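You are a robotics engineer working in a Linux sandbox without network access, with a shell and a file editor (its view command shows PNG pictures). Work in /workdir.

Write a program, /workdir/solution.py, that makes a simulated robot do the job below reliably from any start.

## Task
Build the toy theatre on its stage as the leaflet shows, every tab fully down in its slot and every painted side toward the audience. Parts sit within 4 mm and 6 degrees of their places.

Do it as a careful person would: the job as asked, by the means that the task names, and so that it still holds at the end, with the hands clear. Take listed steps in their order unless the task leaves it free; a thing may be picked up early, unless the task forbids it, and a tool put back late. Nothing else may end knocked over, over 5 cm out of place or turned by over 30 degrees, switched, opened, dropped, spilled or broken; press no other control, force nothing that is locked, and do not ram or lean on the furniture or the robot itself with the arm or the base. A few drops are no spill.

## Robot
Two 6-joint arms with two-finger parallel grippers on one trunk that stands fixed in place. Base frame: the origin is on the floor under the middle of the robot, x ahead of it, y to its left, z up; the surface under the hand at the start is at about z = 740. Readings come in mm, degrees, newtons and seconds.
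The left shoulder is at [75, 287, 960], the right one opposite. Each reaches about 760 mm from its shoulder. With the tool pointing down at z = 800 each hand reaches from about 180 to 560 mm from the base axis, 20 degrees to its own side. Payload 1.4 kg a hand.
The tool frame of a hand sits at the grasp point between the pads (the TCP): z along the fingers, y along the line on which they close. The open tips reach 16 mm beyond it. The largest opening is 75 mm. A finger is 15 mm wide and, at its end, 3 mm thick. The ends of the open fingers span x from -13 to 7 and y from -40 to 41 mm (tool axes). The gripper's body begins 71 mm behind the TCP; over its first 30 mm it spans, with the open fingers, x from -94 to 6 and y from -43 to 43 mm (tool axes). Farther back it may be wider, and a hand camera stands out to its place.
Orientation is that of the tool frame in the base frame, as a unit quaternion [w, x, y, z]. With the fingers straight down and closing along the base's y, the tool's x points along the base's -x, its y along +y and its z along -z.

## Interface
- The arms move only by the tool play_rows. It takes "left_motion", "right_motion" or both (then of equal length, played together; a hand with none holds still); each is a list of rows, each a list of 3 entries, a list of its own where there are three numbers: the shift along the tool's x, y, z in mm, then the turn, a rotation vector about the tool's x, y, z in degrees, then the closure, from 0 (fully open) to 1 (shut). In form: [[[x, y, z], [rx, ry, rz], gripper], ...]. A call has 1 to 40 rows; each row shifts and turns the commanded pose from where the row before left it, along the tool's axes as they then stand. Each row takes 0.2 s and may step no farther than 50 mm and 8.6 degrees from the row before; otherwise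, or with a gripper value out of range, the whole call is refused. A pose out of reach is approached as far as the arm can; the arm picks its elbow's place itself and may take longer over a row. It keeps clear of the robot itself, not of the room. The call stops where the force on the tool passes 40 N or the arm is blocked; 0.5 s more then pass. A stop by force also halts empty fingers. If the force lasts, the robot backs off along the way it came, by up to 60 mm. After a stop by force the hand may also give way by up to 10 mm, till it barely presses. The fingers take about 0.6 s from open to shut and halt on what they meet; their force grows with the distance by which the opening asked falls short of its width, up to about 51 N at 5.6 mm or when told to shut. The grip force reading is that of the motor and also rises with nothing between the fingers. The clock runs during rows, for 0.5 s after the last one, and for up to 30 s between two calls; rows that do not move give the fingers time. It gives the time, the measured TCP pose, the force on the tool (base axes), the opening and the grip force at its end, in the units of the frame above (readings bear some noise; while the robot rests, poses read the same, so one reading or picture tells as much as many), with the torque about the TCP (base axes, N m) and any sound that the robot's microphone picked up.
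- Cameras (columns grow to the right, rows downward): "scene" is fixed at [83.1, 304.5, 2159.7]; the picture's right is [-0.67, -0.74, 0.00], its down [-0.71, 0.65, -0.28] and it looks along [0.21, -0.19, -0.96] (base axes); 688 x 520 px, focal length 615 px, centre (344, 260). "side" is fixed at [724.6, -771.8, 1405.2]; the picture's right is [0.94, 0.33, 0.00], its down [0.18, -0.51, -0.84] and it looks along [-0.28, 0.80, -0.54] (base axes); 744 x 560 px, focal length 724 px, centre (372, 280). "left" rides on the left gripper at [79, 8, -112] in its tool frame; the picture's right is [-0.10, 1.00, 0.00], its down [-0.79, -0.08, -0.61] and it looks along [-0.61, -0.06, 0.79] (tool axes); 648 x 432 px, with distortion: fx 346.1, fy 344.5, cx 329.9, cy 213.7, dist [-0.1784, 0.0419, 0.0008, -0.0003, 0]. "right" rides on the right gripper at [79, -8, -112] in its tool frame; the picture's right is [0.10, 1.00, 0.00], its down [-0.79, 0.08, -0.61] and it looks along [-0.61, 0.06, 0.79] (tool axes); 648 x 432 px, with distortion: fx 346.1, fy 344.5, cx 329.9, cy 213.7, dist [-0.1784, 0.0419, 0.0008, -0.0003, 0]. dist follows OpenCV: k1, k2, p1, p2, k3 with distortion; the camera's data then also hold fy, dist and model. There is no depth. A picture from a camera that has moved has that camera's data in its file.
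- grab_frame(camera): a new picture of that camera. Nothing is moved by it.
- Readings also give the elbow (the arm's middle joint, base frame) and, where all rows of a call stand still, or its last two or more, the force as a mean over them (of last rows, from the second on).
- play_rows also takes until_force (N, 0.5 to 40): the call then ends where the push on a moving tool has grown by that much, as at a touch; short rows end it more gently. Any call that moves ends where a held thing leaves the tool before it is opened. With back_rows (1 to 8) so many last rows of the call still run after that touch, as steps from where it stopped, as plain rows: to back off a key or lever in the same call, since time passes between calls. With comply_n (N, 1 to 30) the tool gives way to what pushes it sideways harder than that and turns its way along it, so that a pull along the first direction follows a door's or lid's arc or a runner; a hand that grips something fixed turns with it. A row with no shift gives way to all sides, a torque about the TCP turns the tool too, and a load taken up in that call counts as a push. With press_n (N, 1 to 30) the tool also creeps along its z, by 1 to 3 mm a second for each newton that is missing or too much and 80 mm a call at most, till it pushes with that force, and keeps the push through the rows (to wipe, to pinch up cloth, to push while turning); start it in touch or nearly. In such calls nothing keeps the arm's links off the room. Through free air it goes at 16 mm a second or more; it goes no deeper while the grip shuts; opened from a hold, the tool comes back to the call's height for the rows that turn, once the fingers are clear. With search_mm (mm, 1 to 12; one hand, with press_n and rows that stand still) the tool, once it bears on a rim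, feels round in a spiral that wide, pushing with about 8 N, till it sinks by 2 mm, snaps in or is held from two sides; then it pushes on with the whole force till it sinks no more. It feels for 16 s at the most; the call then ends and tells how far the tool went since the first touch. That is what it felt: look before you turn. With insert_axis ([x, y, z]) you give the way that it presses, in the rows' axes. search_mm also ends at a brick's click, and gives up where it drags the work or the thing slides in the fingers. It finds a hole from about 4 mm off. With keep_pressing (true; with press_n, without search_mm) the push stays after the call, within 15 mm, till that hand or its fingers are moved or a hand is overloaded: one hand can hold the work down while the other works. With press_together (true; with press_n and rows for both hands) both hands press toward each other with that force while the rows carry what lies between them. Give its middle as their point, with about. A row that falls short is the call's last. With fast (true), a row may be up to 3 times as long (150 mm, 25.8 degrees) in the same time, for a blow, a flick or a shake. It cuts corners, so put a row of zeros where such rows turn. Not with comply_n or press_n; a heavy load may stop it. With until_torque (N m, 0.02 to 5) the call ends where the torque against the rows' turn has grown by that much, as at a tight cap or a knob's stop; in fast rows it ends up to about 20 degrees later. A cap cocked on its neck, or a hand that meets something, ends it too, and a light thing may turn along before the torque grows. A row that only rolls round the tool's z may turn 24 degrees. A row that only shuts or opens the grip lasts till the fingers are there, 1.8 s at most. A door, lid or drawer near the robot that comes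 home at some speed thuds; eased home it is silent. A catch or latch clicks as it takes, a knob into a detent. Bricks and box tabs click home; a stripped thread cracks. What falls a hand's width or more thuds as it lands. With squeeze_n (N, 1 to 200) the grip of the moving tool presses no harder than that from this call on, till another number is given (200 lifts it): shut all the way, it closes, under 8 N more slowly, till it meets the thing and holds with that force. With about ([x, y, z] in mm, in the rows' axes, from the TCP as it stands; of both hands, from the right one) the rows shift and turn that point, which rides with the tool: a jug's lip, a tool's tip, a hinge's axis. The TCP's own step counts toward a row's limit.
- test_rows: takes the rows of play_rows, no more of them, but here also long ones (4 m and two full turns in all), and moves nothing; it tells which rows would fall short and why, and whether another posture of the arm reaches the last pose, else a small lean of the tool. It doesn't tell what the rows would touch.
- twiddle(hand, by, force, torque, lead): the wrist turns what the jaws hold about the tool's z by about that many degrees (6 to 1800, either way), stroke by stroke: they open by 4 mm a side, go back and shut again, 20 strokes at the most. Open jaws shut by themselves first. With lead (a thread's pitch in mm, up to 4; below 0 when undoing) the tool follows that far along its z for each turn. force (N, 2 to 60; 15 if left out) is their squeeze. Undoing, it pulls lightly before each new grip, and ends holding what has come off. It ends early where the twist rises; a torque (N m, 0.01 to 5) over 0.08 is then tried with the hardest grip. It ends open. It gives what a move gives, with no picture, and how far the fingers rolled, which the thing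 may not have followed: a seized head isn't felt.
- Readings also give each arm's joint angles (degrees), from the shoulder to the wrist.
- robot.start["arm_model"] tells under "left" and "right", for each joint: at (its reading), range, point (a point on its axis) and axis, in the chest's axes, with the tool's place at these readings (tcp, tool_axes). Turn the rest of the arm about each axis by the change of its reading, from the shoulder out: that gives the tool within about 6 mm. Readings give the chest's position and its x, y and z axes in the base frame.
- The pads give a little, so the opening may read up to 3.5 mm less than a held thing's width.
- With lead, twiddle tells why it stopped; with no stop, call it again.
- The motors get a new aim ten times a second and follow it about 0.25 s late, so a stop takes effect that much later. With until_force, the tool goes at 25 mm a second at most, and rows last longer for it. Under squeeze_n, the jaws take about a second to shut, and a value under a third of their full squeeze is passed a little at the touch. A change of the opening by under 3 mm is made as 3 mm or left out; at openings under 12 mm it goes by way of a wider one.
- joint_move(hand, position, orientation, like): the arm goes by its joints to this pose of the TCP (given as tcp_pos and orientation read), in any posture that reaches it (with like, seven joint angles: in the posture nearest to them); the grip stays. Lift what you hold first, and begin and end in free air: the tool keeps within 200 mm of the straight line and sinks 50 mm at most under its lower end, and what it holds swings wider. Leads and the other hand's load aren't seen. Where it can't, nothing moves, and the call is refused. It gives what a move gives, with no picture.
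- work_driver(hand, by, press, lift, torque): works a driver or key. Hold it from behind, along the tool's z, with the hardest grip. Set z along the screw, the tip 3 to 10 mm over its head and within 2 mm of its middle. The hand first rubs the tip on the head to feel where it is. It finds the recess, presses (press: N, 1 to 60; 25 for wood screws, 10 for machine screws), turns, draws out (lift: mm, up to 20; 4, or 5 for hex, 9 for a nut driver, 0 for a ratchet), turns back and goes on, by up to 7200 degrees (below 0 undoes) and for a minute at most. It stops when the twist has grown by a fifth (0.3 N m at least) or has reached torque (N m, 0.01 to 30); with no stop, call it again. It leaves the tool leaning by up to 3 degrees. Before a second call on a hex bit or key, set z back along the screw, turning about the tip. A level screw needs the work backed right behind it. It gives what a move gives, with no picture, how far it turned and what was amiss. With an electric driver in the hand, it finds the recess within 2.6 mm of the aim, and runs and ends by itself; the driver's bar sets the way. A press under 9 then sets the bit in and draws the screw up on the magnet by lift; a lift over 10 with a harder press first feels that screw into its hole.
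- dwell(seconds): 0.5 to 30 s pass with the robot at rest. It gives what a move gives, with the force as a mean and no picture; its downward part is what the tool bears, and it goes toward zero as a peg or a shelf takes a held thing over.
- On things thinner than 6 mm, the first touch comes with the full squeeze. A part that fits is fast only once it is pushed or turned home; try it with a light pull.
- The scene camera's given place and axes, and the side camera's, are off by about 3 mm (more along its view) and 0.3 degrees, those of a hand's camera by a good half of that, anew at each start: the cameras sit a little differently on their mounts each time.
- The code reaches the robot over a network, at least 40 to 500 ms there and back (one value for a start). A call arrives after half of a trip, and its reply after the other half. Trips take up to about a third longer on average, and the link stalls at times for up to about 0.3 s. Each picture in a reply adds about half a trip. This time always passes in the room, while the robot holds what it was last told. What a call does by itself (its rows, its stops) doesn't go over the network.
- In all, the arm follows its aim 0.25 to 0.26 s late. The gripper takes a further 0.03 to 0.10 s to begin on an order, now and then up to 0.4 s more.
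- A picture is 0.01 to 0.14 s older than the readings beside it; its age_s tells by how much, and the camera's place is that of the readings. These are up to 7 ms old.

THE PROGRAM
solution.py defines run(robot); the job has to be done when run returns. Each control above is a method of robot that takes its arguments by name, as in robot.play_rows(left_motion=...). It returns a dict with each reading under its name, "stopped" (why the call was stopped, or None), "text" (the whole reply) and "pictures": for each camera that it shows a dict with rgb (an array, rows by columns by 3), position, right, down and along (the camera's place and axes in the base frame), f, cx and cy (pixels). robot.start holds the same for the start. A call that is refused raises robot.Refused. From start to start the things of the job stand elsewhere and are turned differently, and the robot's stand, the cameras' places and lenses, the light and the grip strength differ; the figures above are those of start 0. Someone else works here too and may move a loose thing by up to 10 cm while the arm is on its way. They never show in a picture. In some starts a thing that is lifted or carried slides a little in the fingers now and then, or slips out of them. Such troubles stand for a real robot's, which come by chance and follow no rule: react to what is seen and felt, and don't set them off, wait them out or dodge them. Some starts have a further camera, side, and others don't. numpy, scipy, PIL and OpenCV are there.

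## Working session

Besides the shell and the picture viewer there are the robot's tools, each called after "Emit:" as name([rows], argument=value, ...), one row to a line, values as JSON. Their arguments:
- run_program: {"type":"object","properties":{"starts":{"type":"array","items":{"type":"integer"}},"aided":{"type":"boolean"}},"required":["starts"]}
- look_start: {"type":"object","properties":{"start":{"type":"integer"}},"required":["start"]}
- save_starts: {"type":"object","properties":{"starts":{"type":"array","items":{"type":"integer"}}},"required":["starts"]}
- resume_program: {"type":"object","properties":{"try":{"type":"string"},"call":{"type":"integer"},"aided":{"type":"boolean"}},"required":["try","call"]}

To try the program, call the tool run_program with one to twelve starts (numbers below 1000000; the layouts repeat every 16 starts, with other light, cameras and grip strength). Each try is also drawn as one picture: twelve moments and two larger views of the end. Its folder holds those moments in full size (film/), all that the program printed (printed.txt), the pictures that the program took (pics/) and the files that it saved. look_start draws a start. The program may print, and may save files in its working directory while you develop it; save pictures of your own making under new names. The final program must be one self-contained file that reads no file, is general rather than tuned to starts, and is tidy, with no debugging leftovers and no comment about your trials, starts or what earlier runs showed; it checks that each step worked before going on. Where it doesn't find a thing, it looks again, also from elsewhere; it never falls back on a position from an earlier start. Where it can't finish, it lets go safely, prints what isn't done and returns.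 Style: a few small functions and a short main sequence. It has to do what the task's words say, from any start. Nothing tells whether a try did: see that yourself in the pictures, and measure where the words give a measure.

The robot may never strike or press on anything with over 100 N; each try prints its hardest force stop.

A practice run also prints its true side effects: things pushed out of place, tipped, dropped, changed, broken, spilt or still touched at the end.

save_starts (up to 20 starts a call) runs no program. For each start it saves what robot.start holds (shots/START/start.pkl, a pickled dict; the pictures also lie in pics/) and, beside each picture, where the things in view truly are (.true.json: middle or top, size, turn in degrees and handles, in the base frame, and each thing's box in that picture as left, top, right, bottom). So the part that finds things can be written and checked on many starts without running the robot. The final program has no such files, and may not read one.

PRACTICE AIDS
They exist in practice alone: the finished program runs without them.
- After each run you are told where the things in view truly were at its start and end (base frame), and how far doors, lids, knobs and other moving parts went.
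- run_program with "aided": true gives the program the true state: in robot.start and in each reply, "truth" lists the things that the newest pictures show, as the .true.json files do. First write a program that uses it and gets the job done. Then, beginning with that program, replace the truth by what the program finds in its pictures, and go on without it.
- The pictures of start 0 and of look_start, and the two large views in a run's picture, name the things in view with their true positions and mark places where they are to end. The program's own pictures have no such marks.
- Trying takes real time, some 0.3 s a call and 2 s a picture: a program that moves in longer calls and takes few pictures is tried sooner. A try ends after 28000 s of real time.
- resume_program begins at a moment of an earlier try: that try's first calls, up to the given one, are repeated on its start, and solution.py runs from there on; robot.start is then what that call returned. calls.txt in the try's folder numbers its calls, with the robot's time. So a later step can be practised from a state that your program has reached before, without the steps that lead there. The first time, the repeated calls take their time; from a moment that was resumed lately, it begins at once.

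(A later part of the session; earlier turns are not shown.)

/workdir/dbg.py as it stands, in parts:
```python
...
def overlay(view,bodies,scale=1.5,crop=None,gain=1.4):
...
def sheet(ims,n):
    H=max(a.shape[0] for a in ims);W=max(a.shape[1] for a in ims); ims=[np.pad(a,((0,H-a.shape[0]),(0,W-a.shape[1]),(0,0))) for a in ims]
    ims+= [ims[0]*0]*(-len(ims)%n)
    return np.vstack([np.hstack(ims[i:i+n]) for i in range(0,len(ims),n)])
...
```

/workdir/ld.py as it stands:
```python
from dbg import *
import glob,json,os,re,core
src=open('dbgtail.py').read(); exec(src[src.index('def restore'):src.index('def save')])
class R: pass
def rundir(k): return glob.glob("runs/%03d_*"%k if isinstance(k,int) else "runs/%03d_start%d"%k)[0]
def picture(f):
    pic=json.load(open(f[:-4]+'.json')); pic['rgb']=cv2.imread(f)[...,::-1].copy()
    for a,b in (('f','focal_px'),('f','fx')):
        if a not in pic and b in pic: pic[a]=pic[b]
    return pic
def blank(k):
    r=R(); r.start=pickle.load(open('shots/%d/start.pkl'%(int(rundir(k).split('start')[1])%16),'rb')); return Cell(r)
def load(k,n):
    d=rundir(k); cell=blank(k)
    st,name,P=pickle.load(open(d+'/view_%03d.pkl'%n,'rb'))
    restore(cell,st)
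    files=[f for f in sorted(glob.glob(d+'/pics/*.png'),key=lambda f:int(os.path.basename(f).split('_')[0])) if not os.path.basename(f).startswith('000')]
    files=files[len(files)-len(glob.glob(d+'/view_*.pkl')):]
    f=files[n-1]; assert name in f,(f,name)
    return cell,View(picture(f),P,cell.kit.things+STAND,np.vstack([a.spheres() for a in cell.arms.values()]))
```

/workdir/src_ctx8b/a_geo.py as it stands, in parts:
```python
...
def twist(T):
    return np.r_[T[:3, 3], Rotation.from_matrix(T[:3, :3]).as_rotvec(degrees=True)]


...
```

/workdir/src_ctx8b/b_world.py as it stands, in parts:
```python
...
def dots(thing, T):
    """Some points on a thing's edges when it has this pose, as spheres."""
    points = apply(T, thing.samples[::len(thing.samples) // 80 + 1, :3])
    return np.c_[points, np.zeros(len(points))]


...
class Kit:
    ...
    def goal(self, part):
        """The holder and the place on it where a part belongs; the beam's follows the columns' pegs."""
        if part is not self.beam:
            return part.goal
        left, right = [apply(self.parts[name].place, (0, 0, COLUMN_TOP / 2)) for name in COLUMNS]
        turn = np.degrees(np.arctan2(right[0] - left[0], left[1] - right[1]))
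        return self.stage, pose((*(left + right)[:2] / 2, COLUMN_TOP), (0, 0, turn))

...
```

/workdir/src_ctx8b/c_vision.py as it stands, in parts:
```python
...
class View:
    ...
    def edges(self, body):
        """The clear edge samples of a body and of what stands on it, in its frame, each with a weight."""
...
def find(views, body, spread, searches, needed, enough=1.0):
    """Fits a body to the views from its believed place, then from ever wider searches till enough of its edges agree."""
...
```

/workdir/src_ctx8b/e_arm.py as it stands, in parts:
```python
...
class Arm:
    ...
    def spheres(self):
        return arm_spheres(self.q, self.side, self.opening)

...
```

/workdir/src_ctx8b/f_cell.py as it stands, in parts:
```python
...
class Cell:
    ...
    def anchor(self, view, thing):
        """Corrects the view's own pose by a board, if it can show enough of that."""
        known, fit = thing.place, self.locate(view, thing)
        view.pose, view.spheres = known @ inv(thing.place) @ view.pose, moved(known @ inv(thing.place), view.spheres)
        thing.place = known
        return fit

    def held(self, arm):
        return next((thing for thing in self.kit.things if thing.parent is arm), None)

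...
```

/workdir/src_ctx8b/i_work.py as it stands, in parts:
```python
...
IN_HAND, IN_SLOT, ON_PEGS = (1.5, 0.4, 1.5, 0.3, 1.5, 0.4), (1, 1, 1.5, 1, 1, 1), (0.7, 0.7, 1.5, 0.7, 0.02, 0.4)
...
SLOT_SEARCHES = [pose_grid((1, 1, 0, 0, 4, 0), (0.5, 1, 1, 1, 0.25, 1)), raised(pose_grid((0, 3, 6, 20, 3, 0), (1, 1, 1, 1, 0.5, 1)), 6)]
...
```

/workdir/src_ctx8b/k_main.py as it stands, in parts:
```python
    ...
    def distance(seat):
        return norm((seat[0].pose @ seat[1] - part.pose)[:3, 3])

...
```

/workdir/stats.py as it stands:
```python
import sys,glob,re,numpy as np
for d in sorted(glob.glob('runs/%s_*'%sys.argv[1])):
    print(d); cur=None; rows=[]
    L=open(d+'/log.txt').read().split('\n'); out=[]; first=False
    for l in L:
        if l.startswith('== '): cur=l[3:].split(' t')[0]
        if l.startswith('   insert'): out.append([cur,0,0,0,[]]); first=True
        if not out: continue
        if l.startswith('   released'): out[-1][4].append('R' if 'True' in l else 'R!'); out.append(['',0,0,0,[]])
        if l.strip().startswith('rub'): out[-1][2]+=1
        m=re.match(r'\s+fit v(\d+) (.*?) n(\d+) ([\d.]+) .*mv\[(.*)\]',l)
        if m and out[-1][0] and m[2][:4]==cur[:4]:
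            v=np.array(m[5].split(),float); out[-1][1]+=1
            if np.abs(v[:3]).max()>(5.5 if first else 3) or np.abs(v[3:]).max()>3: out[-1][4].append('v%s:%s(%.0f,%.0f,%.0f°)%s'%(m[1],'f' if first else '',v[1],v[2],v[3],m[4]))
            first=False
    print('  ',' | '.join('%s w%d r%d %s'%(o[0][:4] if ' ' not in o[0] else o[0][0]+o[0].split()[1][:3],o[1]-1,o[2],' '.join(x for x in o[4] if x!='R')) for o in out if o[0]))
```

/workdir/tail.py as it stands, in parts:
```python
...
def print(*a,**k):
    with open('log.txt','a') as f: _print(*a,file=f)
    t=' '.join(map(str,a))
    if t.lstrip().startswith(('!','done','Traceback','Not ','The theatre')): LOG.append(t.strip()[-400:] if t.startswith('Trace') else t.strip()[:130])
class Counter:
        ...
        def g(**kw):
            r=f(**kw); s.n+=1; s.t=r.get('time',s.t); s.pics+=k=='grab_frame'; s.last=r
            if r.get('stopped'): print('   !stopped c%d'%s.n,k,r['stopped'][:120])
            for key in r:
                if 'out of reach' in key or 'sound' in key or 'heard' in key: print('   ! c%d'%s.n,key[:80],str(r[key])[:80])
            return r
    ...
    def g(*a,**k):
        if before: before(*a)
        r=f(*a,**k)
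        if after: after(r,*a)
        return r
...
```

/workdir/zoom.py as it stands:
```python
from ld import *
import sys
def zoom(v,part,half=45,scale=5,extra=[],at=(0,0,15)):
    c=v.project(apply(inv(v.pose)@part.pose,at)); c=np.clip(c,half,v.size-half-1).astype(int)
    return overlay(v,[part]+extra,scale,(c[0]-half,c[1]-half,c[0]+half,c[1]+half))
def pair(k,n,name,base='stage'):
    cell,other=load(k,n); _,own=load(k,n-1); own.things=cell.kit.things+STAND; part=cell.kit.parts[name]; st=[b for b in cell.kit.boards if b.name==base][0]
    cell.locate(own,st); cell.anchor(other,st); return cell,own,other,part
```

Emit:
run_program(starts=[50,52,54,55,56,59,60,63])

```text
start 50: the program ran to its end; ended at 1900 s after 656 calls; force stops 0; side effects: none; picture: runs/026_start50/film.png
truly, at the start (base frame, mm): toy stage middle [490.0, -4.0, 760.0], turned -90.0 degrees; cream bridge middle [466.0, 328.0, 795.0], turned -90.0 degrees; black gondola middle [411.0, 225.0, 781.0], turned -90.0 degrees; teal wave strip middle [356.0, 320.0, 771.0], turned -90.0 degrees; red harlequin figure middle [410.0, -314.0, 791.0], turned -90.0 degrees; pink lady figure middle [409.0, -370.0, 791.0], turned -90.0 degrees; white clown figure middle [410.0, -203.0, 794.0], turned -90.0 degrees; black doctor figure middle [410.0, -259.0, 792.0], turned -90.0 degrees; orange house middle [521.0, 208.0, 822.0], turned -90.0 degrees; pink house middle [521.0, 298.0, 822.0], turned -90.0 degrees; blue backdrop middle [577.0, 278.0, 829.0], turned -90.0 degrees; left red curtain middle [575.0, -216.0, 822.0], turned -90.0 degrees; right red curtain middle [575.0, -296.0, 822.0], turned -90.0 degrees; gold mask crest middle [355.0, -286.0, 784.0], turned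 -90.0 degrees; striped column middle [519.0, -331.0, 829.0], turned -90.0 degrees; striped column middle [519.0, -378.0, 829.0], turned -90.0 degrees
truly, at the end (base frame, mm): toy stage middle [490.0, -4.0, 760.0], turned -90.0 degrees; cream bridge middle [548.0, -4.0, 800.0], turned -90.0 degrees; black gondola middle [520.0, -5.0, 786.0], turned -90.0 degrees; teal wave strip middle [492.0, -5.0, 776.0], turned -90.0 degrees; red harlequin figure middle [465.0, 50.0, 796.0], turned -90.0 degrees; pink lady figure middle [464.0, 14.0, 796.0], turned -90.0 degrees; white clown figure middle [464.0, -22.0, 799.0], turned -90.0 degrees; black doctor figure middle [464.0, -59.0, 797.0], turned -90.0 degrees; orange house middle [547.0, 80.0, 827.0], turned -90.0 degrees; pink house middle [548.0, -88.0, 827.0], turned -90.0 degrees; blue backdrop middle [576.0, -4.0, 834.0], turned -90.0 degrees; left red curtain middle [437.0, 88.0, 827.0], turned -90.0 degrees; right red curtain middle [436.0, -95.0, 827.0], turned -90.0 degrees; gold mask crest middle [409.0, -3.0, 939.0], turned -90.0 degrees; striped column middle [408.0, 112.0, 834.0], turned -90.0 degrees; striped column middle [408.0, -120.0, 834.0], turned -89.0 degrees
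!TROUBLE the stage does not come within reach t644 c215 p49 r634 ['main', 'run', 'build', 'attempt', 'pull_near']
!TROUBLE the stage does not come within reach t654 c219 p51 r649 ['main', 'run', 'build', 'attempt', 'pull_near']
!TROUBLE the stage does not come within reach t654 c221 p53 r658 ['main', 'run', 'build', 'attempt', 'pull_near']
!TROUBLE the stage does not come within reach t654 c223 p55 r668 ['main', 'run', 'build', 'attempt', 'pull_near']
The theatre is built.
done t1899 c656 p172 r2024

start 52: the program ran to its end; ended at 1513 s after 488 calls; force stops 0; side effects: none; picture: runs/026_start52/film.png
truly, at the start (base frame, mm): toy stage middle [388.0, 46.0, 760.0], turned -91.0 degrees; cream bridge middle [371.0, 379.0, 795.0], turned -91.0 degrees; black gondola middle [313.0, 277.0, 781.0], turned -91.0 degrees; teal wave strip middle [261.0, 373.0, 771.0], turned -91.0 degrees; red harlequin figure middle [300.0, -262.0, 791.0], turned -91.0 degrees; pink lady figure middle [299.0, -318.0, 791.0], turned -91.0 degrees; white clown figure middle [303.0, -151.0, 794.0], turned -91.0 degrees; black doctor figure middle [301.0, -207.0, 792.0], turned -91.0 degrees; orange house middle [423.0, 257.0, 822.0], turned -91.0 degrees; pink house middle [425.0, 347.0, 822.0], turned -91.0 degrees; blue backdrop middle [481.0, 326.0, 829.0], turned -91.0 degrees; left red curtain middle [467.0, -168.0, 822.0], turned -91.0 degrees; right red curtain middle [465.0, -248.0, 822.0], turned -91.0 degrees; gold mask crest middle [246.0, -233.0, 784.0], turned -91.0 degrees; striped column middle [410.0, -282.0, 829.0], turned -91.0 degrees; striped column middle [408.0, -329.0, 829.0], turned -91.0 degrees
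truly, at the end (base frame, mm): toy stage middle [388.0, 46.0, 760.0], turned -91.0 degrees; cream bridge middle [446.0, 44.0, 800.0], turned -92.0 degrees; black gondola middle [418.0, 44.0, 786.0], turned -91.0 degrees; teal wave strip middle [390.0, 46.0, 776.0], turned -91.0 degrees; red harlequin figure middle [363.0, 100.0, 796.0], turned -92.0 degrees; pink lady figure middle [362.0, 64.0, 796.0], turned -92.0 degrees; white clown figure middle [361.0, 28.0, 799.0], turned -91.0 degrees; black doctor figure middle [360.0, -8.0, 797.0], turned -91.0 degrees; orange house middle [448.0, 128.0, 827.0], turned -92.0 degrees; pink house middle [444.0, -40.0, 827.0], turned -91.0 degrees; blue backdrop middle [474.0, 43.0, 834.0], turned -91.0 degrees; left red curtain middle [336.0, 139.0, 827.0], turned -91.0 degrees; right red curtain middle [334.0, -44.0, 827.0], turned -92.0 degrees; gold mask crest middle [306.0, 49.0, 939.0], turned -91.0 degrees; striped column middle [308.0, 164.0, 834.0], turned -91.0 degrees; striped column middle [303.0, -68.0, 834.0], turned -92.0 degrees
The theatre is built.
done t1513 c488 p145 r1641

start 54: the program ran to its end; ended at 1778 s after 535 calls; force stops 0; side effects: none; picture: runs/026_start54/film.png
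truly, at the start (base frame, mm): toy stage middle [429.0, 57.0, 760.0], turned -90.0 degrees; cream bridge middle [406.0, 389.0, 795.0], turned -90.0 degrees; black gondola middle [351.0, 287.0, 781.0], turned -90.0 degrees; teal wave strip middle [296.0, 381.0, 771.0], turned -90.0 degrees; red harlequin figure middle [347.0, -253.0, 791.0], turned -90.0 degrees; pink lady figure middle [347.0, -309.0, 791.0], turned -90.0 degrees; white clown figure middle [348.0, -141.0, 794.0], turned -90.0 degrees; black doctor figure middle [348.0, -198.0, 792.0], turned -90.0 degrees; orange house middle [461.0, 268.0, 822.0], turned -90.0 degrees; pink house middle [461.0, 358.0, 822.0], turned -90.0 degrees; blue backdrop middle [518.0, 338.0, 829.0], turned -90.0 degrees; left red curtain middle [513.0, -156.0, 822.0], turned -90.0 degrees; right red curtain middle [512.0, -236.0, 822.0], turned -90.0 degrees; gold mask crest middle [292.0, -225.0, 784.0], turned -90.0 degrees; striped column middle [457.0, -271.0, 829.0], turned -90.0 degrees; striped column middle [457.0, -318.0, 829.0], turned -90.0 degrees
truly, at the end (base frame, mm): toy stage middle [429.0, 57.0, 760.0], turned -90.0 degrees; cream bridge middle [487.0, 56.0, 800.0], turned -91.0 degrees; black gondola middle [459.0, 56.0, 786.0], turned -91.0 degrees; teal wave strip middle [431.0, 56.0, 776.0], turned -91.0 degrees; red harlequin figure middle [404.0, 111.0, 796.0], turned -90.0 degrees; pink lady figure middle [403.0, 74.0, 796.0], turned -90.0 degrees; white clown figure middle [403.0, 39.0, 799.0], turned -90.0 degrees; black doctor figure middle [403.0, 2.0, 797.0], turned -90.0 degrees; orange house middle [488.0, 140.0, 827.0], turned -90.0 degrees; pink house middle [487.0, -28.0, 827.0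], turned -90.0 degrees; blue backdrop middle [515.0, 56.0, 834.0], turned -90.0 degrees; left red curtain middle [376.0, 149.0, 827.0], turned -91.0 degrees; right red curtain middle [375.0, -35.0, 827.0], turned -91.0 degrees; gold mask crest middle [348.0, 58.0, 939.0], turned -90.0 degrees; striped column middle [348.0, 173.0, 834.0], turned -94.0 degrees; striped column middle [347.0, -59.0, 834.0], turned -90.0 degrees
The theatre is built.
done t1777 c535 p155 r1905

start 55: the program ran to its end; ended at 2121 s after 709 calls; force stops 0; side effects: none; picture: runs/026_start55/film.png
truly, at the start (base frame, mm): toy stage middle [480.0, 154.0, 760.0], turned -90.0 degrees; cream bridge middle [453.0, 486.0, 795.0], turned -90.0 degrees; black gondola middle [399.0, 383.0, 781.0], turned -90.0 degrees; teal wave strip middle [343.0, 477.0, 771.0], turned -90.0 degrees; red harlequin figure middle [402.0, -157.0, 791.0], turned -90.0 degrees; pink lady figure middle [403.0, -213.0, 791.0], turned -90.0 degrees; white clown figure middle [402.0, -45.0, 794.0], turned -90.0 degrees; black doctor figure middle [402.0, -101.0, 792.0], turned -90.0 degrees; orange house middle [509.0, 366.0, 822.0], turned -90.0 degrees; pink house middle [508.0, 456.0, 822.0], turned -90.0 degrees; blue backdrop middle [565.0, 436.0, 829.0], turned -90.0 degrees; left red curtain middle [567.0, -58.0, 822.0], turned -90.0 degrees; right red curtain middle [567.0, -138.0, 822.0], turned -90.0 degrees; gold mask crest middle [347.0, -129.0, 784.0], turned -90.0 degrees; striped column middle [512.0, -173.0, 829.0], turned -90.0 degrees; striped column middle [513.0, -220.0, 829.0], turned -90.0 degrees
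truly, at the end (base frame, mm): toy stage middle [468.0, 157.0, 760.0], turned -92.0 degrees; cream bridge middle [526.0, 155.0, 800.0], turned -93.0 degrees; black gondola middle [498.0, 155.0, 786.0], turned -92.0 degrees; teal wave strip middle [470.0, 157.0, 776.0], turned -92.0 degrees; red harlequin figure middle [445.0, 212.0, 796.0], turned -92.0 degrees; pink lady figure middle [443.0, 176.0, 796.0], turned -92.0 degrees; white clown figure middle [442.0, 140.0, 799.0], turned -92.0 degrees; black doctor figure middle [440.0, 103.0, 797.0], turned -92.0 degrees; orange house middle [530.0, 239.0, 827.0], turned -92.0 degrees; pink house middle [523.0, 71.0, 827.0], turned -92.0 degrees; blue backdrop middle [550.0, 154.0, 834.0], turned -92.0 degrees; left red curtain middle [420.0, 251.0, 827.0], turned -92.0 degrees; right red curtain middle [407.0, 68.0, 827.0], turned -92.0 degrees; gold mask crest middle [387.0, 160.0, 939.0], turned -93.0 degrees; striped column middle [391.0, 276.0, 834.0], turned -91.0 degrees; striped column middle [381.0, 45.0, 834.0], turned -92.0 degrees
The theatre is built.
done t2121 c709 p165 r2128

start 56: the program ran to its end; ended at 1999 s after 704 calls; force stops 0; side effects: none; picture: runs/026_start56/film.png
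truly, at the start (base frame, mm): toy stage middle [484.0, 132.0, 760.0], turned -90.0 degrees; cream bridge middle [460.0, 464.0, 795.0], turned -90.0 degrees; black gondola middle [405.0, 361.0, 781.0], turned -90.0 degrees; teal wave strip middle [350.0, 456.0, 771.0], turned -90.0 degrees; red harlequin figure middle [404.0, -178.0, 791.0], turned -90.0 degrees; pink lady figure middle [403.0, -235.0, 791.0], turned -90.0 degrees; white clown figure middle [404.0, -67.0, 794.0], turned -90.0 degrees; black doctor figure middle [404.0, -123.0, 792.0], turned -90.0 degrees; orange house middle [515.0, 344.0, 822.0], turned -90.0 degrees; pink house middle [515.0, 434.0, 822.0], turned -90.0 degrees; blue backdrop middle [572.0, 413.0, 829.0], turned -90.0 degrees; left red curtain middle [569.0, -81.0, 822.0], turned -90.0 degrees; right red curtain middle [569.0, -160.0, 822.0], turned -90.0 degrees; gold mask crest middle [349.0, -150.0, 784.0], turned -90.0 degrees; striped column middle [514.0, -195.0, 829.0], turned -90.0 degrees; striped column middle [513.0, -242.0, 829.0], turned -90.0 degrees
truly, at the end (base frame, mm): toy stage middle [488.0, 128.0, 760.0], turned -90.0 degrees; cream bridge middle [546.0, 128.0, 800.0], turned -90.0 degrees; black gondola middle [519.0, 128.0, 786.0], turned -90.0 degrees; teal wave strip middle [490.0, 128.0, 776.0], turned -90.0 degrees; red harlequin figure middle [462.0, 182.0, 796.0], turned -90.0 degrees; pink lady figure middle [462.0, 146.0, 796.0], turned -90.0 degrees; white clown figure middle [462.0, 116.0, 801.0], turned -90.0 degrees; black doctor figure middle [462.0, 74.0, 797.0], turned -90.0 degrees; orange house middle [550.0, 212.0, 827.0], turned -90.0 degrees; pink house middle [546.0, 44.0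, 827.0], turned -90.0 degrees; blue backdrop middle [574.0, 129.0, 834.0], turned -90.0 degrees; left red curtain middle [438.0, 220.0, 827.0], turned -90.0 degrees; right red curtain middle [438.0, 37.0, 827.0], turned -90.0 degrees; gold mask crest middle [407.0, 128.0, 939.0], turned -90.0 degrees; striped column middle [407.0, 245.0, 834.0], turned -89.0 degrees; striped column middle [406.0, 12.0, 834.0], turned -90.0 degrees
The theatre is built.
done t1999 c704 p176 r2064

start 59: the program ran to its end; ended at 1762 s after 545 calls; force stops 0; side effects: none; picture: runs/026_start59/film.png
truly, at the start (base frame, mm): toy stage middle [439.0, 112.0, 760.0], turned -90.0 degrees; cream bridge middle [415.0, 444.0, 795.0], turned -90.0 degrees; black gondola middle [360.0, 342.0, 781.0], turned -90.0 degrees; teal wave strip middle [305.0, 436.0, 771.0], turned -90.0 degrees; red harlequin figure middle [357.0, -198.0, 791.0], turned -90.0 degrees; pink lady figure middle [357.0, -254.0, 791.0], turned -90.0 degrees; white clown figure middle [358.0, -86.0, 794.0], turned -90.0 degrees; black doctor figure middle [358.0, -143.0, 792.0], turned -90.0 degrees; orange house middle [469.0, 324.0, 822.0], turned -90.0 degrees; pink house middle [470.0, 414.0, 822.0], turned -90.0 degrees; blue backdrop middle [526.0, 393.0, 829.0], turned -90.0 degrees; left red curtain middle [523.0, -101.0, 822.0], turned -90.0 degrees; right red curtain middle [522.0, -180.0, 822.0], turned -90.0 degrees; gold mask crest middle [303.0, -170.0, 784.0], turned -90.0 degrees; striped column middle [467.0, -215.0, 829.0], turned -90.0 degrees; striped column middle [467.0, -262.0, 829.0], turned -90.0 degrees
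truly, at the end (base frame, mm): toy stage middle [439.0, 112.0, 760.0], turned -90.0 degrees; cream bridge middle [497.0, 112.0, 800.0], turned -90.0 degrees; black gondola middle [469.0, 111.0, 786.0], turned -90.0 degrees; teal wave strip middle [441.0, 112.0, 776.0], turned -90.0 degrees; red harlequin figure middle [413.0, 166.0, 796.0], turned -90.0 degrees; pink lady figure middle [413.0, 130.0, 796.0], turned -90.0 degrees; white clown figure middle [413.0, 93.0, 799.0], turned -90.0 degrees; black doctor figure middle [413.0, 57.0, 797.0], turned -90.0 degrees; orange house middle [494.0, 195.0, 827.0], turned -90.0 degrees; pink house middle [500.0, 28.0, 827.0], turned -90.0 degrees; blue backdrop middle [525.0, 111.0, 834.0], turned -90.0 degrees; left red curtain middle [385.0, 204.0, 827.0], turned -90.0 degrees; right red curtain middle [385.0, 20.0, 827.0], turned -90.0 degrees; gold mask crest middle [357.0, 111.0, 939.0], turned -90.0 degrees; striped column middle [357.0, 228.0, 834.0], turned -92.0 degrees; striped column middle [356.0, -4.0, 834.0], turned -90.0 degrees
The theatre is built.
done t1762 c545 p150 r1867

start 60: the program ran to its end; ended at 2344 s after 855 calls; force stops 0; side effects: none; picture: runs/026_start60/film.png
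truly, at the start (base frame, mm): toy stage middle [530.0, 111.0, 760.0], turned -89.0 degrees; cream bridge middle [499.0, 443.0, 795.0], turned -89.0 degrees; black gondola middle [446.0, 339.0, 781.0], turned -89.0 degrees; teal wave strip middle [389.0, 433.0, 771.0], turned -89.0 degrees; red harlequin figure middle [455.0, -200.0, 791.0], turned -89.0 degrees; pink lady figure middle [455.0, -257.0, 791.0], turned -89.0 degrees; white clown figure middle [453.0, -89.0, 794.0], turned -89.0 degrees; black doctor figure middle [454.0, -145.0, 792.0], turned -89.0 degrees; orange house middle [556.0, 323.0, 822.0], turned -89.0 degrees; pink house middle [555.0, 414.0, 822.0], turned -89.0 degrees; blue backdrop middle [612.0, 394.0, 829.0], turned -89.0 degrees; left red curtain middle [618.0, -100.0, 822.0], turned -89.0 degrees; right red curtain middle [619.0, -179.0, 822.0], turned -89.0 degrees; gold mask crest middle [399.0, -173.0, 784.0], turned -89.0 degrees; striped column middle [565.0, -215.0, 829.0], turned -89.0 degrees; striped column middle [566.0, -262.0, 829.0], turned -89.0 degrees
truly, at the end (base frame, mm): toy stage middle [535.0, 106.0, 760.0], turned -87.0 degrees; cream bridge middle [593.0, 109.0, 800.0], turned -87.0 degrees; black gondola middle [565.0, 107.0, 786.0], turned -87.0 degrees; teal wave strip middle [537.0, 106.0, 776.0], turned -87.0 degrees; red harlequin figure middle [506.0, 159.0, 796.0], turned -87.0 degrees; pink lady figure middle [508.0, 123.0, 796.0], turned -87.0 degrees; white clown figure middle [510.0, 86.0, 799.0], turned -87.0 degrees; black doctor figure middle [511.0, 50.0, 797.0], turned -87.0 degrees; orange house middle [585.0, 193.0, 827.0], turned -87.0 degrees; pink house middle [600.0, 25.0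, 827.0], turned -87.0 degrees; blue backdrop middle [617.0, 111.0, 834.0], turned -87.0 degrees; left red curtain middle [476.0, 196.0, 827.0], turned -87.0 degrees; right red curtain middle [489.0, 12.0, 827.0], turned -87.0 degrees; gold mask crest middle [452.0, 102.0, 939.0], turned -87.0 degrees; striped column middle [447.0, 218.0, 834.0], turned -88.0 degrees; striped column middle [459.0, -14.0, 834.0], turned -88.0 degrees
The theatre is built.
done t2344 c855 p180 r2502

start 63: the program ran to its end; ended at 1564 s after 513 calls; force stops 0; side effects: none; picture: runs/026_start63/film.png
truly, at the start (base frame, mm): toy stage middle [377.0, 71.0, 760.0], turned -89.0 degrees; cream bridge middle [345.0, 402.0, 795.0], turned -89.0 degrees; black gondola middle [292.0, 299.0, 781.0], turned -89.0 degrees; teal wave strip middle [236.0, 392.0, 771.0], turned -89.0 degrees; red harlequin figure middle [303.0, -241.0, 791.0], turned -89.0 degrees; pink lady figure middle [304.0, -297.0, 791.0], turned -89.0 degrees; white clown figure middle [301.0, -129.0, 794.0], turned -89.0 degrees; black doctor figure middle [302.0, -185.0, 792.0], turned -89.0 degrees; orange house middle [403.0, 283.0, 822.0], turned -89.0 degrees; pink house middle [401.0, 373.0, 822.0], turned -89.0 degrees; blue backdrop middle [458.0, 354.0, 829.0], turned -89.0 degrees; left red curtain middle [466.0, -140.0, 822.0], turned -89.0 degrees; right red curtain middle [468.0, -219.0, 822.0], turned -89.0 degrees; gold mask crest middle [247.0, -214.0, 784.0], turned -89.0 degrees; striped column middle [413.0, -256.0, 829.0], turned -89.0 degrees; striped column middle [414.0, -303.0, 829.0], turned -89.0 degrees
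truly, at the end (base frame, mm): toy stage middle [377.0, 71.0, 760.0], turned -89.0 degrees; cream bridge middle [435.0, 72.0, 800.0], turned -89.0 degrees; black gondola middle [407.0, 71.0, 786.0], turned -89.0 degrees; teal wave strip middle [379.0, 71.0, 776.0], turned -89.0 degrees; red harlequin figure middle [350.0, 124.0, 796.0], turned -89.0 degrees; pink lady figure middle [351.0, 88.0, 796.0], turned -89.0 degrees; white clown figure middle [351.0, 52.0, 799.0], turned -89.0 degrees; black doctor figure middle [352.0, 16.0, 797.0], turned -89.0 degrees; orange house middle [433.0, 156.0, 827.0], turned -89.0 degrees; pink house middle [439.0, -12.0, 827.0], turned -89.0 degrees; blue backdrop middle [461.0, 72.0, 834.0], turned -89.0 degrees; left red curtain middle [321.0, 161.0, 827.0], turned -89.0 degrees; right red curtain middle [325.0, -22.0, 827.0], turned -89.0 degrees; gold mask crest middle [295.0, 69.0, 939.0], turned -89.0 degrees; striped column middle [293.0, 185.0, 834.0], turned -89.0 degrees; striped column middle [297.0, -47.0, 834.0], turned -90.0 degrees
The theatre is built.
done t1564 c513 p150 r1698
```

```bash
cd /workdir; python3 stats.py 026 | cut -c1-420; awk '/== clown/,/== pink house/' runs/026_start56/log.txt | grep -v ' loc ' | cut -c1-120
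```

```text
runs/026_start50
   brid w2 r0  | gond w3 r1  | wave w2 r1  | harl w2 r1  | lady w2 r0 v65:f(2,0,5°)0.77 | clow w4 r0  | doct w2 r2  | phou w2 r0 R! | phou w4 r1  | ohou w2 r0  | back w4 r3  | lcur w2 r1  | rcur w2 r0  | lcol w2 r0  | rcol w2 r0  | beam w2 r0  | cres w2 r0 
runs/026_start52
   brid w2 r0  | gond w2 r1  | wave w2 r0  | harl w2 r0  | lady w3 r0  | clow w2 r0  | doct w2 r0 v65:(0,3,4°)0.72 | phou w2 r0  | ohou w2 r0  | back w2 r2  | lcur w3 r0  | rcur w3 r0 v104:(-0,3,-0°)0.83 | lcol w4 r0  | rcol w3 r0  | beam w2 r0  | cres w3 r0 
runs/026_start54
   brid w3 r2  | gond w2 r1  | wave w2 r0  | harl w4 r0  | lady w2 r1  | clow w3 r0  | doct w2 r0  | phou w3 r2  | ohou w3 r0  | back w2 r1  | lcur w3 r2  | rcur w2 r0  | lcol w5 r0 v123:(3,-1,1°)0.57 v127:(4,2,2°)0.68 | rcol w2 r0  | beam w2 r0  | cres w2 r0 
runs/026_start55
   brid w2 r0  | gond w2 r0  | wave w2 r0  | harl w2 r1  | lady w3 r0 v61:(0,0,7°)0.70 | clow w3 r1  | doct w2 r0  | phou w2 r0  | ohou w3 r0  | back w3 r0  | lcur w2 r0 v109:f(5,-6,1°)0.73 v113:(0,-1,-1°)0.80 R! | lcur w2 r0  | rcur w2 r0  | lcol w2 r2 v130:f(0,9,-0°)0.77 | rcol w2 r0  | beam w2 r0  | cres w2 r0 
runs/026_start56
   brid w2 r1  | gond w2 r1  | wave w3 r1  | harl w2 r0  | lady w3 r2  | clow w5 r0 v72:(0,-0,-3°)0.83 v74:(1,-1,7°)0.76 | doct w2 r0 v81:f(2,0,3°)0.85 | phou w2 r0  | ohou w2 r0  | back w2 r1  | lcur w4 r2 R! | lcur w3 r0 v122:(1,3,0°)0.77 | rcur w2 r0  | lcol w2 r0 R! | lcol w2 r0  | rcol w2 r0  | beam w2 r0  | cres w2 r0 
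runs/026_start59
   brid w2 r0  | gond w3 r2  | wave w2 r1  | harl w2 r0  | lady w3 r2 v55:f(0,-1,4°)0.74 v61:(1,0,3°)0.82 | clow w4 r0 v68:(-0,0,-6°)0.64 v70:(0,-0,5°)0.70 | doct w2 r2  | phou w2 r0  | ohou w2 r0  | back w3 r1  | lcur w3 r1  | rcur w2 r1  | lcol w2 r0 v121:f(0,9,-1°)0.74 | rcol w2 r0  | beam w2 r0  | cres w2 r0 
runs/026_start60
   brid w3 r3  | gond w2 r0  | wave w3 r1  | harl w2 r0  | lady w2 r0  | clow w2 r1  | doct w2 r1  | phou w2 r0  | ohou w2 r0  | back w2 r1  | lcur w8 r6 v108:(-0,-4,-1°)0.65 v122:(0,-0,-1°)0.84 | rcur w2 r0  | lcol w5 r0 v132:f(-1,8,-0°)0.66 v136:(-7,-7,1°)0.58 v138:(8,5,-1°)0.69 | rcol w3 r0  | beam w2 r0  | cres w2 r0 
runs/026_start63
   brid w2 r1  | gond w2 r0  | wave w3 r0  | harl w2 r0  | lady w3 r0  | clow w3 r0  | doct w3 r0  | phou w4 r1  | ohou w2 r0  | back w3 r0  | lcur w2 r0  | rcur w2 r0  | lcol w2 r0  | rcol w3 r0  | beam w2 r0  | cres w3 r0 
== clown t783 c276 p65 r787
   pick clown t783 c276 p65 r787 left cost 5.4 pinch(-0,36) z=(-0.00,-0.34,-0.94) open 29
       grip 0 2.3
   insert t832 c287 p66 r817 stage [-26. -18.   0.]
     fit v68 clown n26 0.68 mv[-0.1  0.2  1.5  0.   0.   0. ]
       tab 0.86 h 15.0 [-0.9 -0.1  3.   0.1  0.1  0. ]
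       tab 1.74 h 15.8 [ 0.2 -1.7  3.8 -0.1 -0.  -0.1]
       tab 0.76 h 17.0 [ 0.2 -0.8  5.  -0.1 -0.1 -0.1]
       tab 1.32 h 16.3 [ 0.7 -1.3  4.2 -0.1 -0.1  0.3]
       tab 1.26 h 16.8 [-0.1 -1.3  4.8 -0.1 -0.  -0. ]
     fit v70 clown n32 0.78 mv[ 0.1  0.2  0.3  0.4 -0.  -0.1]
       tab 1.08 h 17.4 [ 0.2 -1.1  5.4  0.3 -0.2 -0.1]
       tab 0.65 h 15.6 [-0.6 -0.3  3.5 -0.1  0.1 -0.1]
     fit v72 clown n38 0.83 mv[-0.1  0.  -0.3 -3.1  0.1  0. ]
       tab 1.09 h 15.7 [-1.1 -1.   3.2 -3.2  0.2  0.1]
       tab 1.24 h 17.1 [ 0.2 -1.2  5.1 -0.1  0.1 -0.1]
       tab 0.80 h 16.0 [ 0.7 -0.8  4.   0.1  0.   0.2]
     fit v74 clown n31 0.76 mv[ 0.2  1.  -0.6  6.7 -0.1 -0.1]
       tab 1.55 h 16.2 [ 0.6  1.5  3.1  6.9 -0.1 -0. ]
       tab 0.52 h 15.5 [-0.2  0.5  3.5  0.  -0.2  0.2]
     fit v76 clown n41 0.79 mv[ 0.1 -0.4  0.4 -0.9 -0.1 -0. ]
       tab 0.33 h 16.5 [ 0.2  0.3  4.4 -0.9 -0.2  0.3]
       tab 0.25 h 4.5 [ 0.2  0.2 -7.7 -0.9 -0.2  0.3]
       tab 0.25 h 4.5 [ 0.2  0.2 -7.7 -0.9 -0.2  0.3]
       tab 0.25 h 4.5 [ 0.2  0.2 -7.7 -0.9 -0.2  0.3]
       tab 0.48 h 1.9 [  0.4   0.2 -10.3  -0.9  -0.2   0.4]
       grip 29.0 29.3
     fit v78 clown n77 0.90 mv[ 0.1 -0.5  0.   0.7 -0.   0.5]
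   released clown True [ 0.1 -0.5  0.   0.7 -0.   0.5]
== doctor t897 c318 p78 r919
   pick doctor t897 c318 p78 r919 right cost 5.1 pinch(0,36) z=(-0.00,0.50,-0.87) open 29
       grip 0 2.0
   insert t923 c325 p79 r936 stage [-26. -54.   0.]
     fit v81 doctor n104 0.85 mv[-0.7  1.5  0.2  3.3  0.3 -0.2]
       tab 0.61 h 17.2 [ 0.5  0.6  5.2  0.2  0.1 -0.1]
     fit v83 doctor n101 0.92 mv[-0.8  0.4 -0.  -1.5  0.3 -0.3]
       tab 0.49 h 17.3 [ 0.5 -0.   5.1 -1.3  0.1 -0.1]
       tab 0.41 h 3.7 [ 0.   0.4 -8.5 -1.3  0.2 -0.1]
       tab 0.41 h 3.7 [ 0.   0.4 -8.5 -1.3  0.2 -0.1]
       tab 0.41 h 3.7 [ 0.   0.4 -8.5 -1.3  0.2 -0.1]
       tab 0.07 h -0.1 [ -0.    0.1 -12.3  -1.3   0.2  -0.1]
       grip 29.0 29.0
     fit v85 doctor n213 0.89 mv[-0.1  0.1 -0.2  1.  -0.6 -0.1]
   released doctor True [-0.1  0.1 -0.2  1.  -0.6 -0.1]
== pink house t971 c344 p85 r999
```

```bash
cd /workdir; cat > t80.py <<'E'
from zoom import *
ims=[]; k=(26,56)
for n in (76,78,85):
    cell,own,other,part=pair(k,n,'clown')
    ims+=[zoom(own,part,50,4,[],(0,0,25)),zoom(other,part,50,4,[],(0,0,25))]
cv2.imwrite('v/sh.png',sheet([ims[i] for i in (0,2,4,1,3,5)],3))
E
python3 t80.py
```

```text
(no output)
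```

View /workdir/v/sh.png

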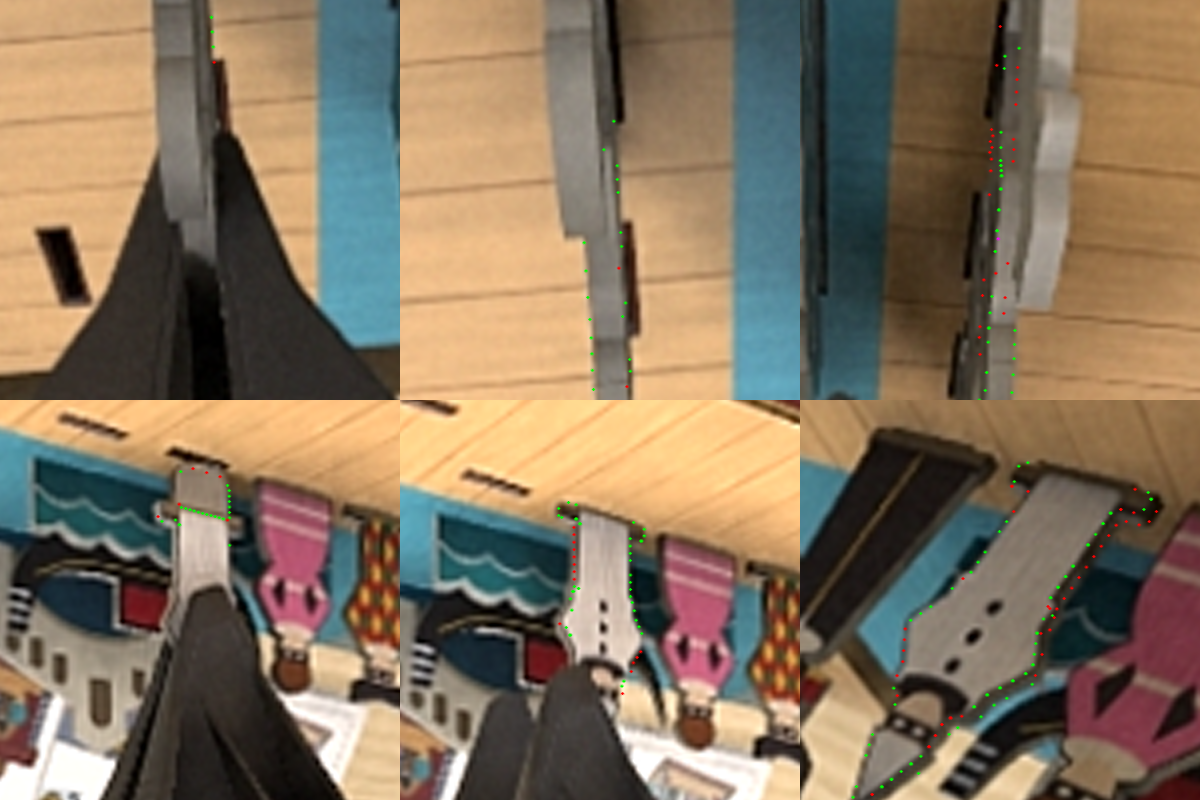

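```bash
cd /workdir; cat > track.py <<'E'
"""track.py run start part first last: fits a standing part in each hand view"""
from zoom import *
k=(int(sys.argv[1]),int(sys.argv[2])); name=sys.argv[3]
for n in range(int(sys.argv[4]),int(sys.argv[5])+1):
    cell,v=load(k,n); g=cell.kit.parts[name]
    if len(v.edges(g))<40 or v.size[0]<800: continue
    try:
        if not cell.anchor(v,cell.kit.stage): continue
        fit=find([v],g,IN_SLOT,SLOT_SEARCHES,12)
    except Trouble: print(n,'x',end=' | '); continue
    t=twist(inv(g.goal[1])@g.place); print(n,'n%d %.2f z%.1f r%.0f l%.0f'%(fit.count,fit.share,t[2],t[3],t[4]),end=' | ')
E
python3 track.py 26 56 clown 85 176; echo; grep '^==\|released' runs/026_start56/log.txt | tail -28 | cut -c1-90
```

```text
85 n103 0.80 z-0.2 r1 l-0 | 87 n108 0.85 z1.0 r1 l-0 | 88 n98 0.72 z-0.7 r1 l-0 | 89 n113 0.88 z1.1 r1 l-0 | 90 n110 0.77 z-0.4 r1 l0 | 91 n102 0.77 z3.1 r2 l1 | 92 n104 0.74 z-0.7 r1 l0 | 94 n102 0.84 z-0.3 r1 l0 | 95 n90 0.75 z1.4 r2 l-2 | 96 n95 0.81 z-0.2 r0 l0 | 97 n86 0.76 z0.6 r2 l-2 | 98 n89 0.85 z-0.6 r1 l0 | 99 n85 0.76 z1.7 r2 l-2 | 101 n109 0.89 z0.1 r1 l0 | 102 n95 0.84 z-0.3 r1 l0 | 103 n94 0.83 z0.1 r1 l0 | 104 n96 0.84 z-0.4 r1 l0 | 106 n102 0.87 z-0.2 r1 l0 | 107 n97 0.82 z-0.3 r1 l0 | 108 n41 0.82 z-0.3 r1 l-0 | 109 n79 0.77 z-0.3 r0 l-1 | 110 n40 0.67 z-0.3 r1 l0 | 111 n72 0.77 z-0.2 r-0 l-3 | 112 n33 0.63 z6.5 r9 l-2 | 113 n82 0.75 z3.7 r-10 l-3 | 114 n25 0.58 z1.9 r1 l-1 | 115 n78 0.74 z3.5 r-10 l-3 | 116 n25 0.68 z-0.1 r1 l-0 | 117 n85 0.78 z3.2 r-9 l-2 | 120 n67 0.82 z3.6 r-8 l-3 | 122 n52 0.85 z2.6 r-7 l-2 | 124 n47 0.81 z1.5 r-8 l0 | 126 n48 0.80 z2.7 r-8 l-3 | 127 n68 0.75 z2.3 r-2 l2 | 128 n38 0.68 z0.3 r1 l-1 | 129 n83 0.87 z3.8 r-9 l-3 | 130 n35 0.64 z1.5 r1 l-1 | 131 n78 0.87 z3.9 r-9 l-3 |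 132 n38 0.79 z5.7 r9 l-2 | 133 n79 0.87 z4.2 r-9 l-4 | 135 n98 0.72 z3.3 r-6 l-3 | 136 n61 0.75 z3.2 r-9 l-3 | 137 n103 0.71 z3.7 r-7 l-3 | 138 n59 0.88 z3.1 r-10 l-3 | 139 n105 0.75 z2.9 r-7 l-2 | 140 n68 0.87 z3.2 r-9 l-2 | 141 n99 0.77 z2.8 r-8 l-2 | 142 n100 0.78 z3.1 r-10 l-2 | 143 n54 0.61 z2.8 r-9 l1 | 144 n100 0.78 z3.1 r-10 l-2 | 145 n73 0.70 z4.7 r-7 l-2 | 146 n92 0.74 z3.3 r-10 l-2 | 147 n49 0.60 z3.2 r-9 l2 | 149 n103 0.79 z3.8 r-5 l-3 | 150 n45 0.82 z4.0 r-7 l-2 | 151 n103 0.75 z3.5 r-5 l-3 | 152 n43 0.75 z3.7 r-7 l-2 | 153 n112 0.84 z2.9 r-7 l-1 | 154 n48 0.79 z3.5 r-8 l-2 | 156 n62 0.77 z4.0 r-11 l-2 | 158 n82 0.75 z1.2 r-9 l-0 | 159 n48 0.79 z0.4 r-9 l3 | 160 n78 0.68 z0.5 r-8 l0 | 161 n62 0.78 z3.6 r-8 l-1 | 162 n76 0.72 z8.4 r-11 l-1 | 163 n49 0.83 z1.6 r-9 l2 | 166 n41 0.69 z2.6 r-21 l-4 | 167 n67 0.87 z4.4 r-8 l-2 | 168 n62 0.82 z1.5 r-10 l-0 | 169 n55 0.86 z1.0 r-8 l2 | 171 n70 0.75 z4.4 r-7 l-3 | 172 n99 0.64 z3.4 r-10 l-2 | 173 n105 0.68 z2.8 r-10 l-2 | 
   released lady True [-0.2 -0.7  0.2  0.6 -0.  -0.2]
== clown t783 c276 p65 r787
   released clown True [ 0.1 -0.5  0.   0.7 -0.   0.5]
== doctor t897 c318 p78 r919
   released doctor True [-0.1  0.1 -0.2  1.  -0.6 -0.1]
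== pink house t971 c344 p85 r999
   released pink house True [ 0.  -0.  -0.   0.1  1.3  0.2]
== orange house t1074 c372 p92 r1110
   released orange house True [ 0.  -0.2 -0.8 -0.2 -1.6 -0.3]
== backdrop t1130 c396 p99 r1179
   released backdrop True [ 0.3  0.3  0.2  0.   2.3 -0.1]
== left curtain t1185 c421 p106 r1251
   released left curtain False [-0.4  0.3  0.1 -0.4  0.2 -0.5]
   released left curtain True [-0.2 -0.2 -0.2 -0.5 -0.1  0.6]
== right curtain t1384 c491 p126 r1463
   released right curtain True [ 0.   0.3  0.1  0.6 -0.1 -0.6]
== left column t1468 c516 p133 r1561
   released left column False [ 0.1 -0.5 -0.3 -0.   0.  -0.8]
   released left column True [ 0.  -0.   0.3  0.1 -0.1  0.4]
== right column t1644 c570 p147 r1728
   released right column True [ 0.2 -0.1 -0.1  0.  -0.2  0.1]
== beam t1746 c601 p156 r1818
   released beam True [-0.1 -0.   0.1 -0.1 -0.  -0.1]
== crest t1807 c624 p163 r1881
   released crest True [-0.8 -0.   1.   0.4  1.3 -0.2]
== push stage t1899 c654 p171 r1985
== push left rack t1949 c677 p173 r2029
== push right rack t1988 c702 p175 r2057
```

```bash
cd /workdir; awk '/== left curtain/,/released left curtain False/' runs/026_start56/log.txt | grep -v ' loc ' | cut -c1-130; cat > t81.py <<'E'
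from zoom import *
ims=[]; k=(26,56)
for n in (110,111,112,113):
    cell,v=load(k,n); a=[a for a in cell.arms.values() if cell.held(a)][0]; c=cell.kit.parts['clown']
    print(n,[(round(c.distance(x.spheres()),1)) for x in cell.arms.values()],round(c.distance(dots(cell.held(a),cell.held(a).pose)),1))
    ims.append(overlay(v,[],1.0,(100,60,742,500),1.2))
cv2.imwrite('v/sh.png',sheet(ims,2))
E
python3 t81.py
```

```text
== left curtain t1185 c421 p106 r1251
   pick left curtain t1185 c421 p106 r1254 right cost 10.6 pinch(2,90) z=(0.00,0.77,-0.64) open 29
       grip 0 2.2
   insert t1215 c428 p107 r1271 stage [-54.  -96.6   0. ]
     fit v109 left cur n123 0.59 mv[ 0.2  2.8 -0.8 -0.5  0.1  0.2]
       tab 2.12 h 14.4 [-2.1  0.8  2.4  0.   0.2  0.2]
       tab 1.25 h 16.2 [-0.6  1.2  4.2  0.2  0.1  0. ]
       tab 0.24 h 16.2 [ 0.2  0.1  4.1 -0.2 -0.1 -0.1]
     fit v111 left cur n145 0.68 mv[ 0.2  0.2 -0.  -0.3 -0.   0.2]
       tab 0.45 h 16.2 [ 0.4 -0.4  4.1 -0.5 -0.3 -0.2]
       tab 1.07 h 7.5 [ 1.  -0.3 -4.5 -0.4 -0.5 -0.2]
       rub 1.5
       tab 1.72 h 7.6 [ 1.7 -0.3 -4.5 -0.2 -0.4 -0.1]
       rub 2.5
       tab 3.43 h 7.6 [ 3.4 -1.7 -4.5 -0.2 -0.4 -0.4]
       tab 1.54 h 6.1 [ 1.4 -0.2 -6.  -0.3 -0.1 -0.6]
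       tab 0.31 h 15.9 [ 0.3  0.2  3.9 -0.2 -0.   0.2]
     fit v113 left cur n149 0.76 mv[-0.9  1.   1.2  0.3  0.2 -0. ]
       tab 1.34 h 17.2 [-0.9  1.3  5.2  0.1  0.2 -0.1]
       tab 0.82 h 14.8 [-0.8  0.3  2.7  0.1  0.1 -0. ]
       tab 0.95 h 16.3 [-0.9  0.   4.2  0.1  0.   0.1]
       tab 0.91 h 16.9 [ 0.6  0.9  4.9 -0.1 -0.   0. ]
       tab 1.01 h 15.1 [-1.  -0.3  3.1 -0.   0.1  0. ]
       tab 1.17 h 16.8 [ 1.2  0.3  4.8 -0.2 -0.1 -0.1]
     fit v115 left cur n164 0.75 mv[-0.9  0.   0.1  0.1  0.2 -0. ]
       tab 0.80 h 16.8 [ 0.8  0.5  4.8 -0.1 -0.  -0. ]
       tab 0.18 h 3.3 [-0.1  0.2 -8.7 -0.1  0.1  0. ]
       tab 0.18 h 3.3 [-0.1  0.2 -8.7 -0.1  0.1  0. ]
       tab 0.18 h 3.3 [-0.1  0.2 -8.7 -0.1  0.1  0. ]
       tab 0.36 h -0.5 [ -0.3   0.1 -12.5  -0.1   0.1  -0. ]
       grip 29.0 29.0
     fit v117 left cur n194 0.79 mv[-0.4  0.3  0.1 -0.4  0.2 -0.5]
   released left curtain False [-0.4  0.3  0.1 -0.4  0.2 -0.5]
110 [np.float64(105.4), np.float64(76.9)] 52.7
111 [np.float64(105.4), np.float64(76.9)] 52.7
112 [np.float64(105.3), np.float64(76.8)] 52.5
113 [np.float64(105.3), np.float64(76.8)] 52.5
```

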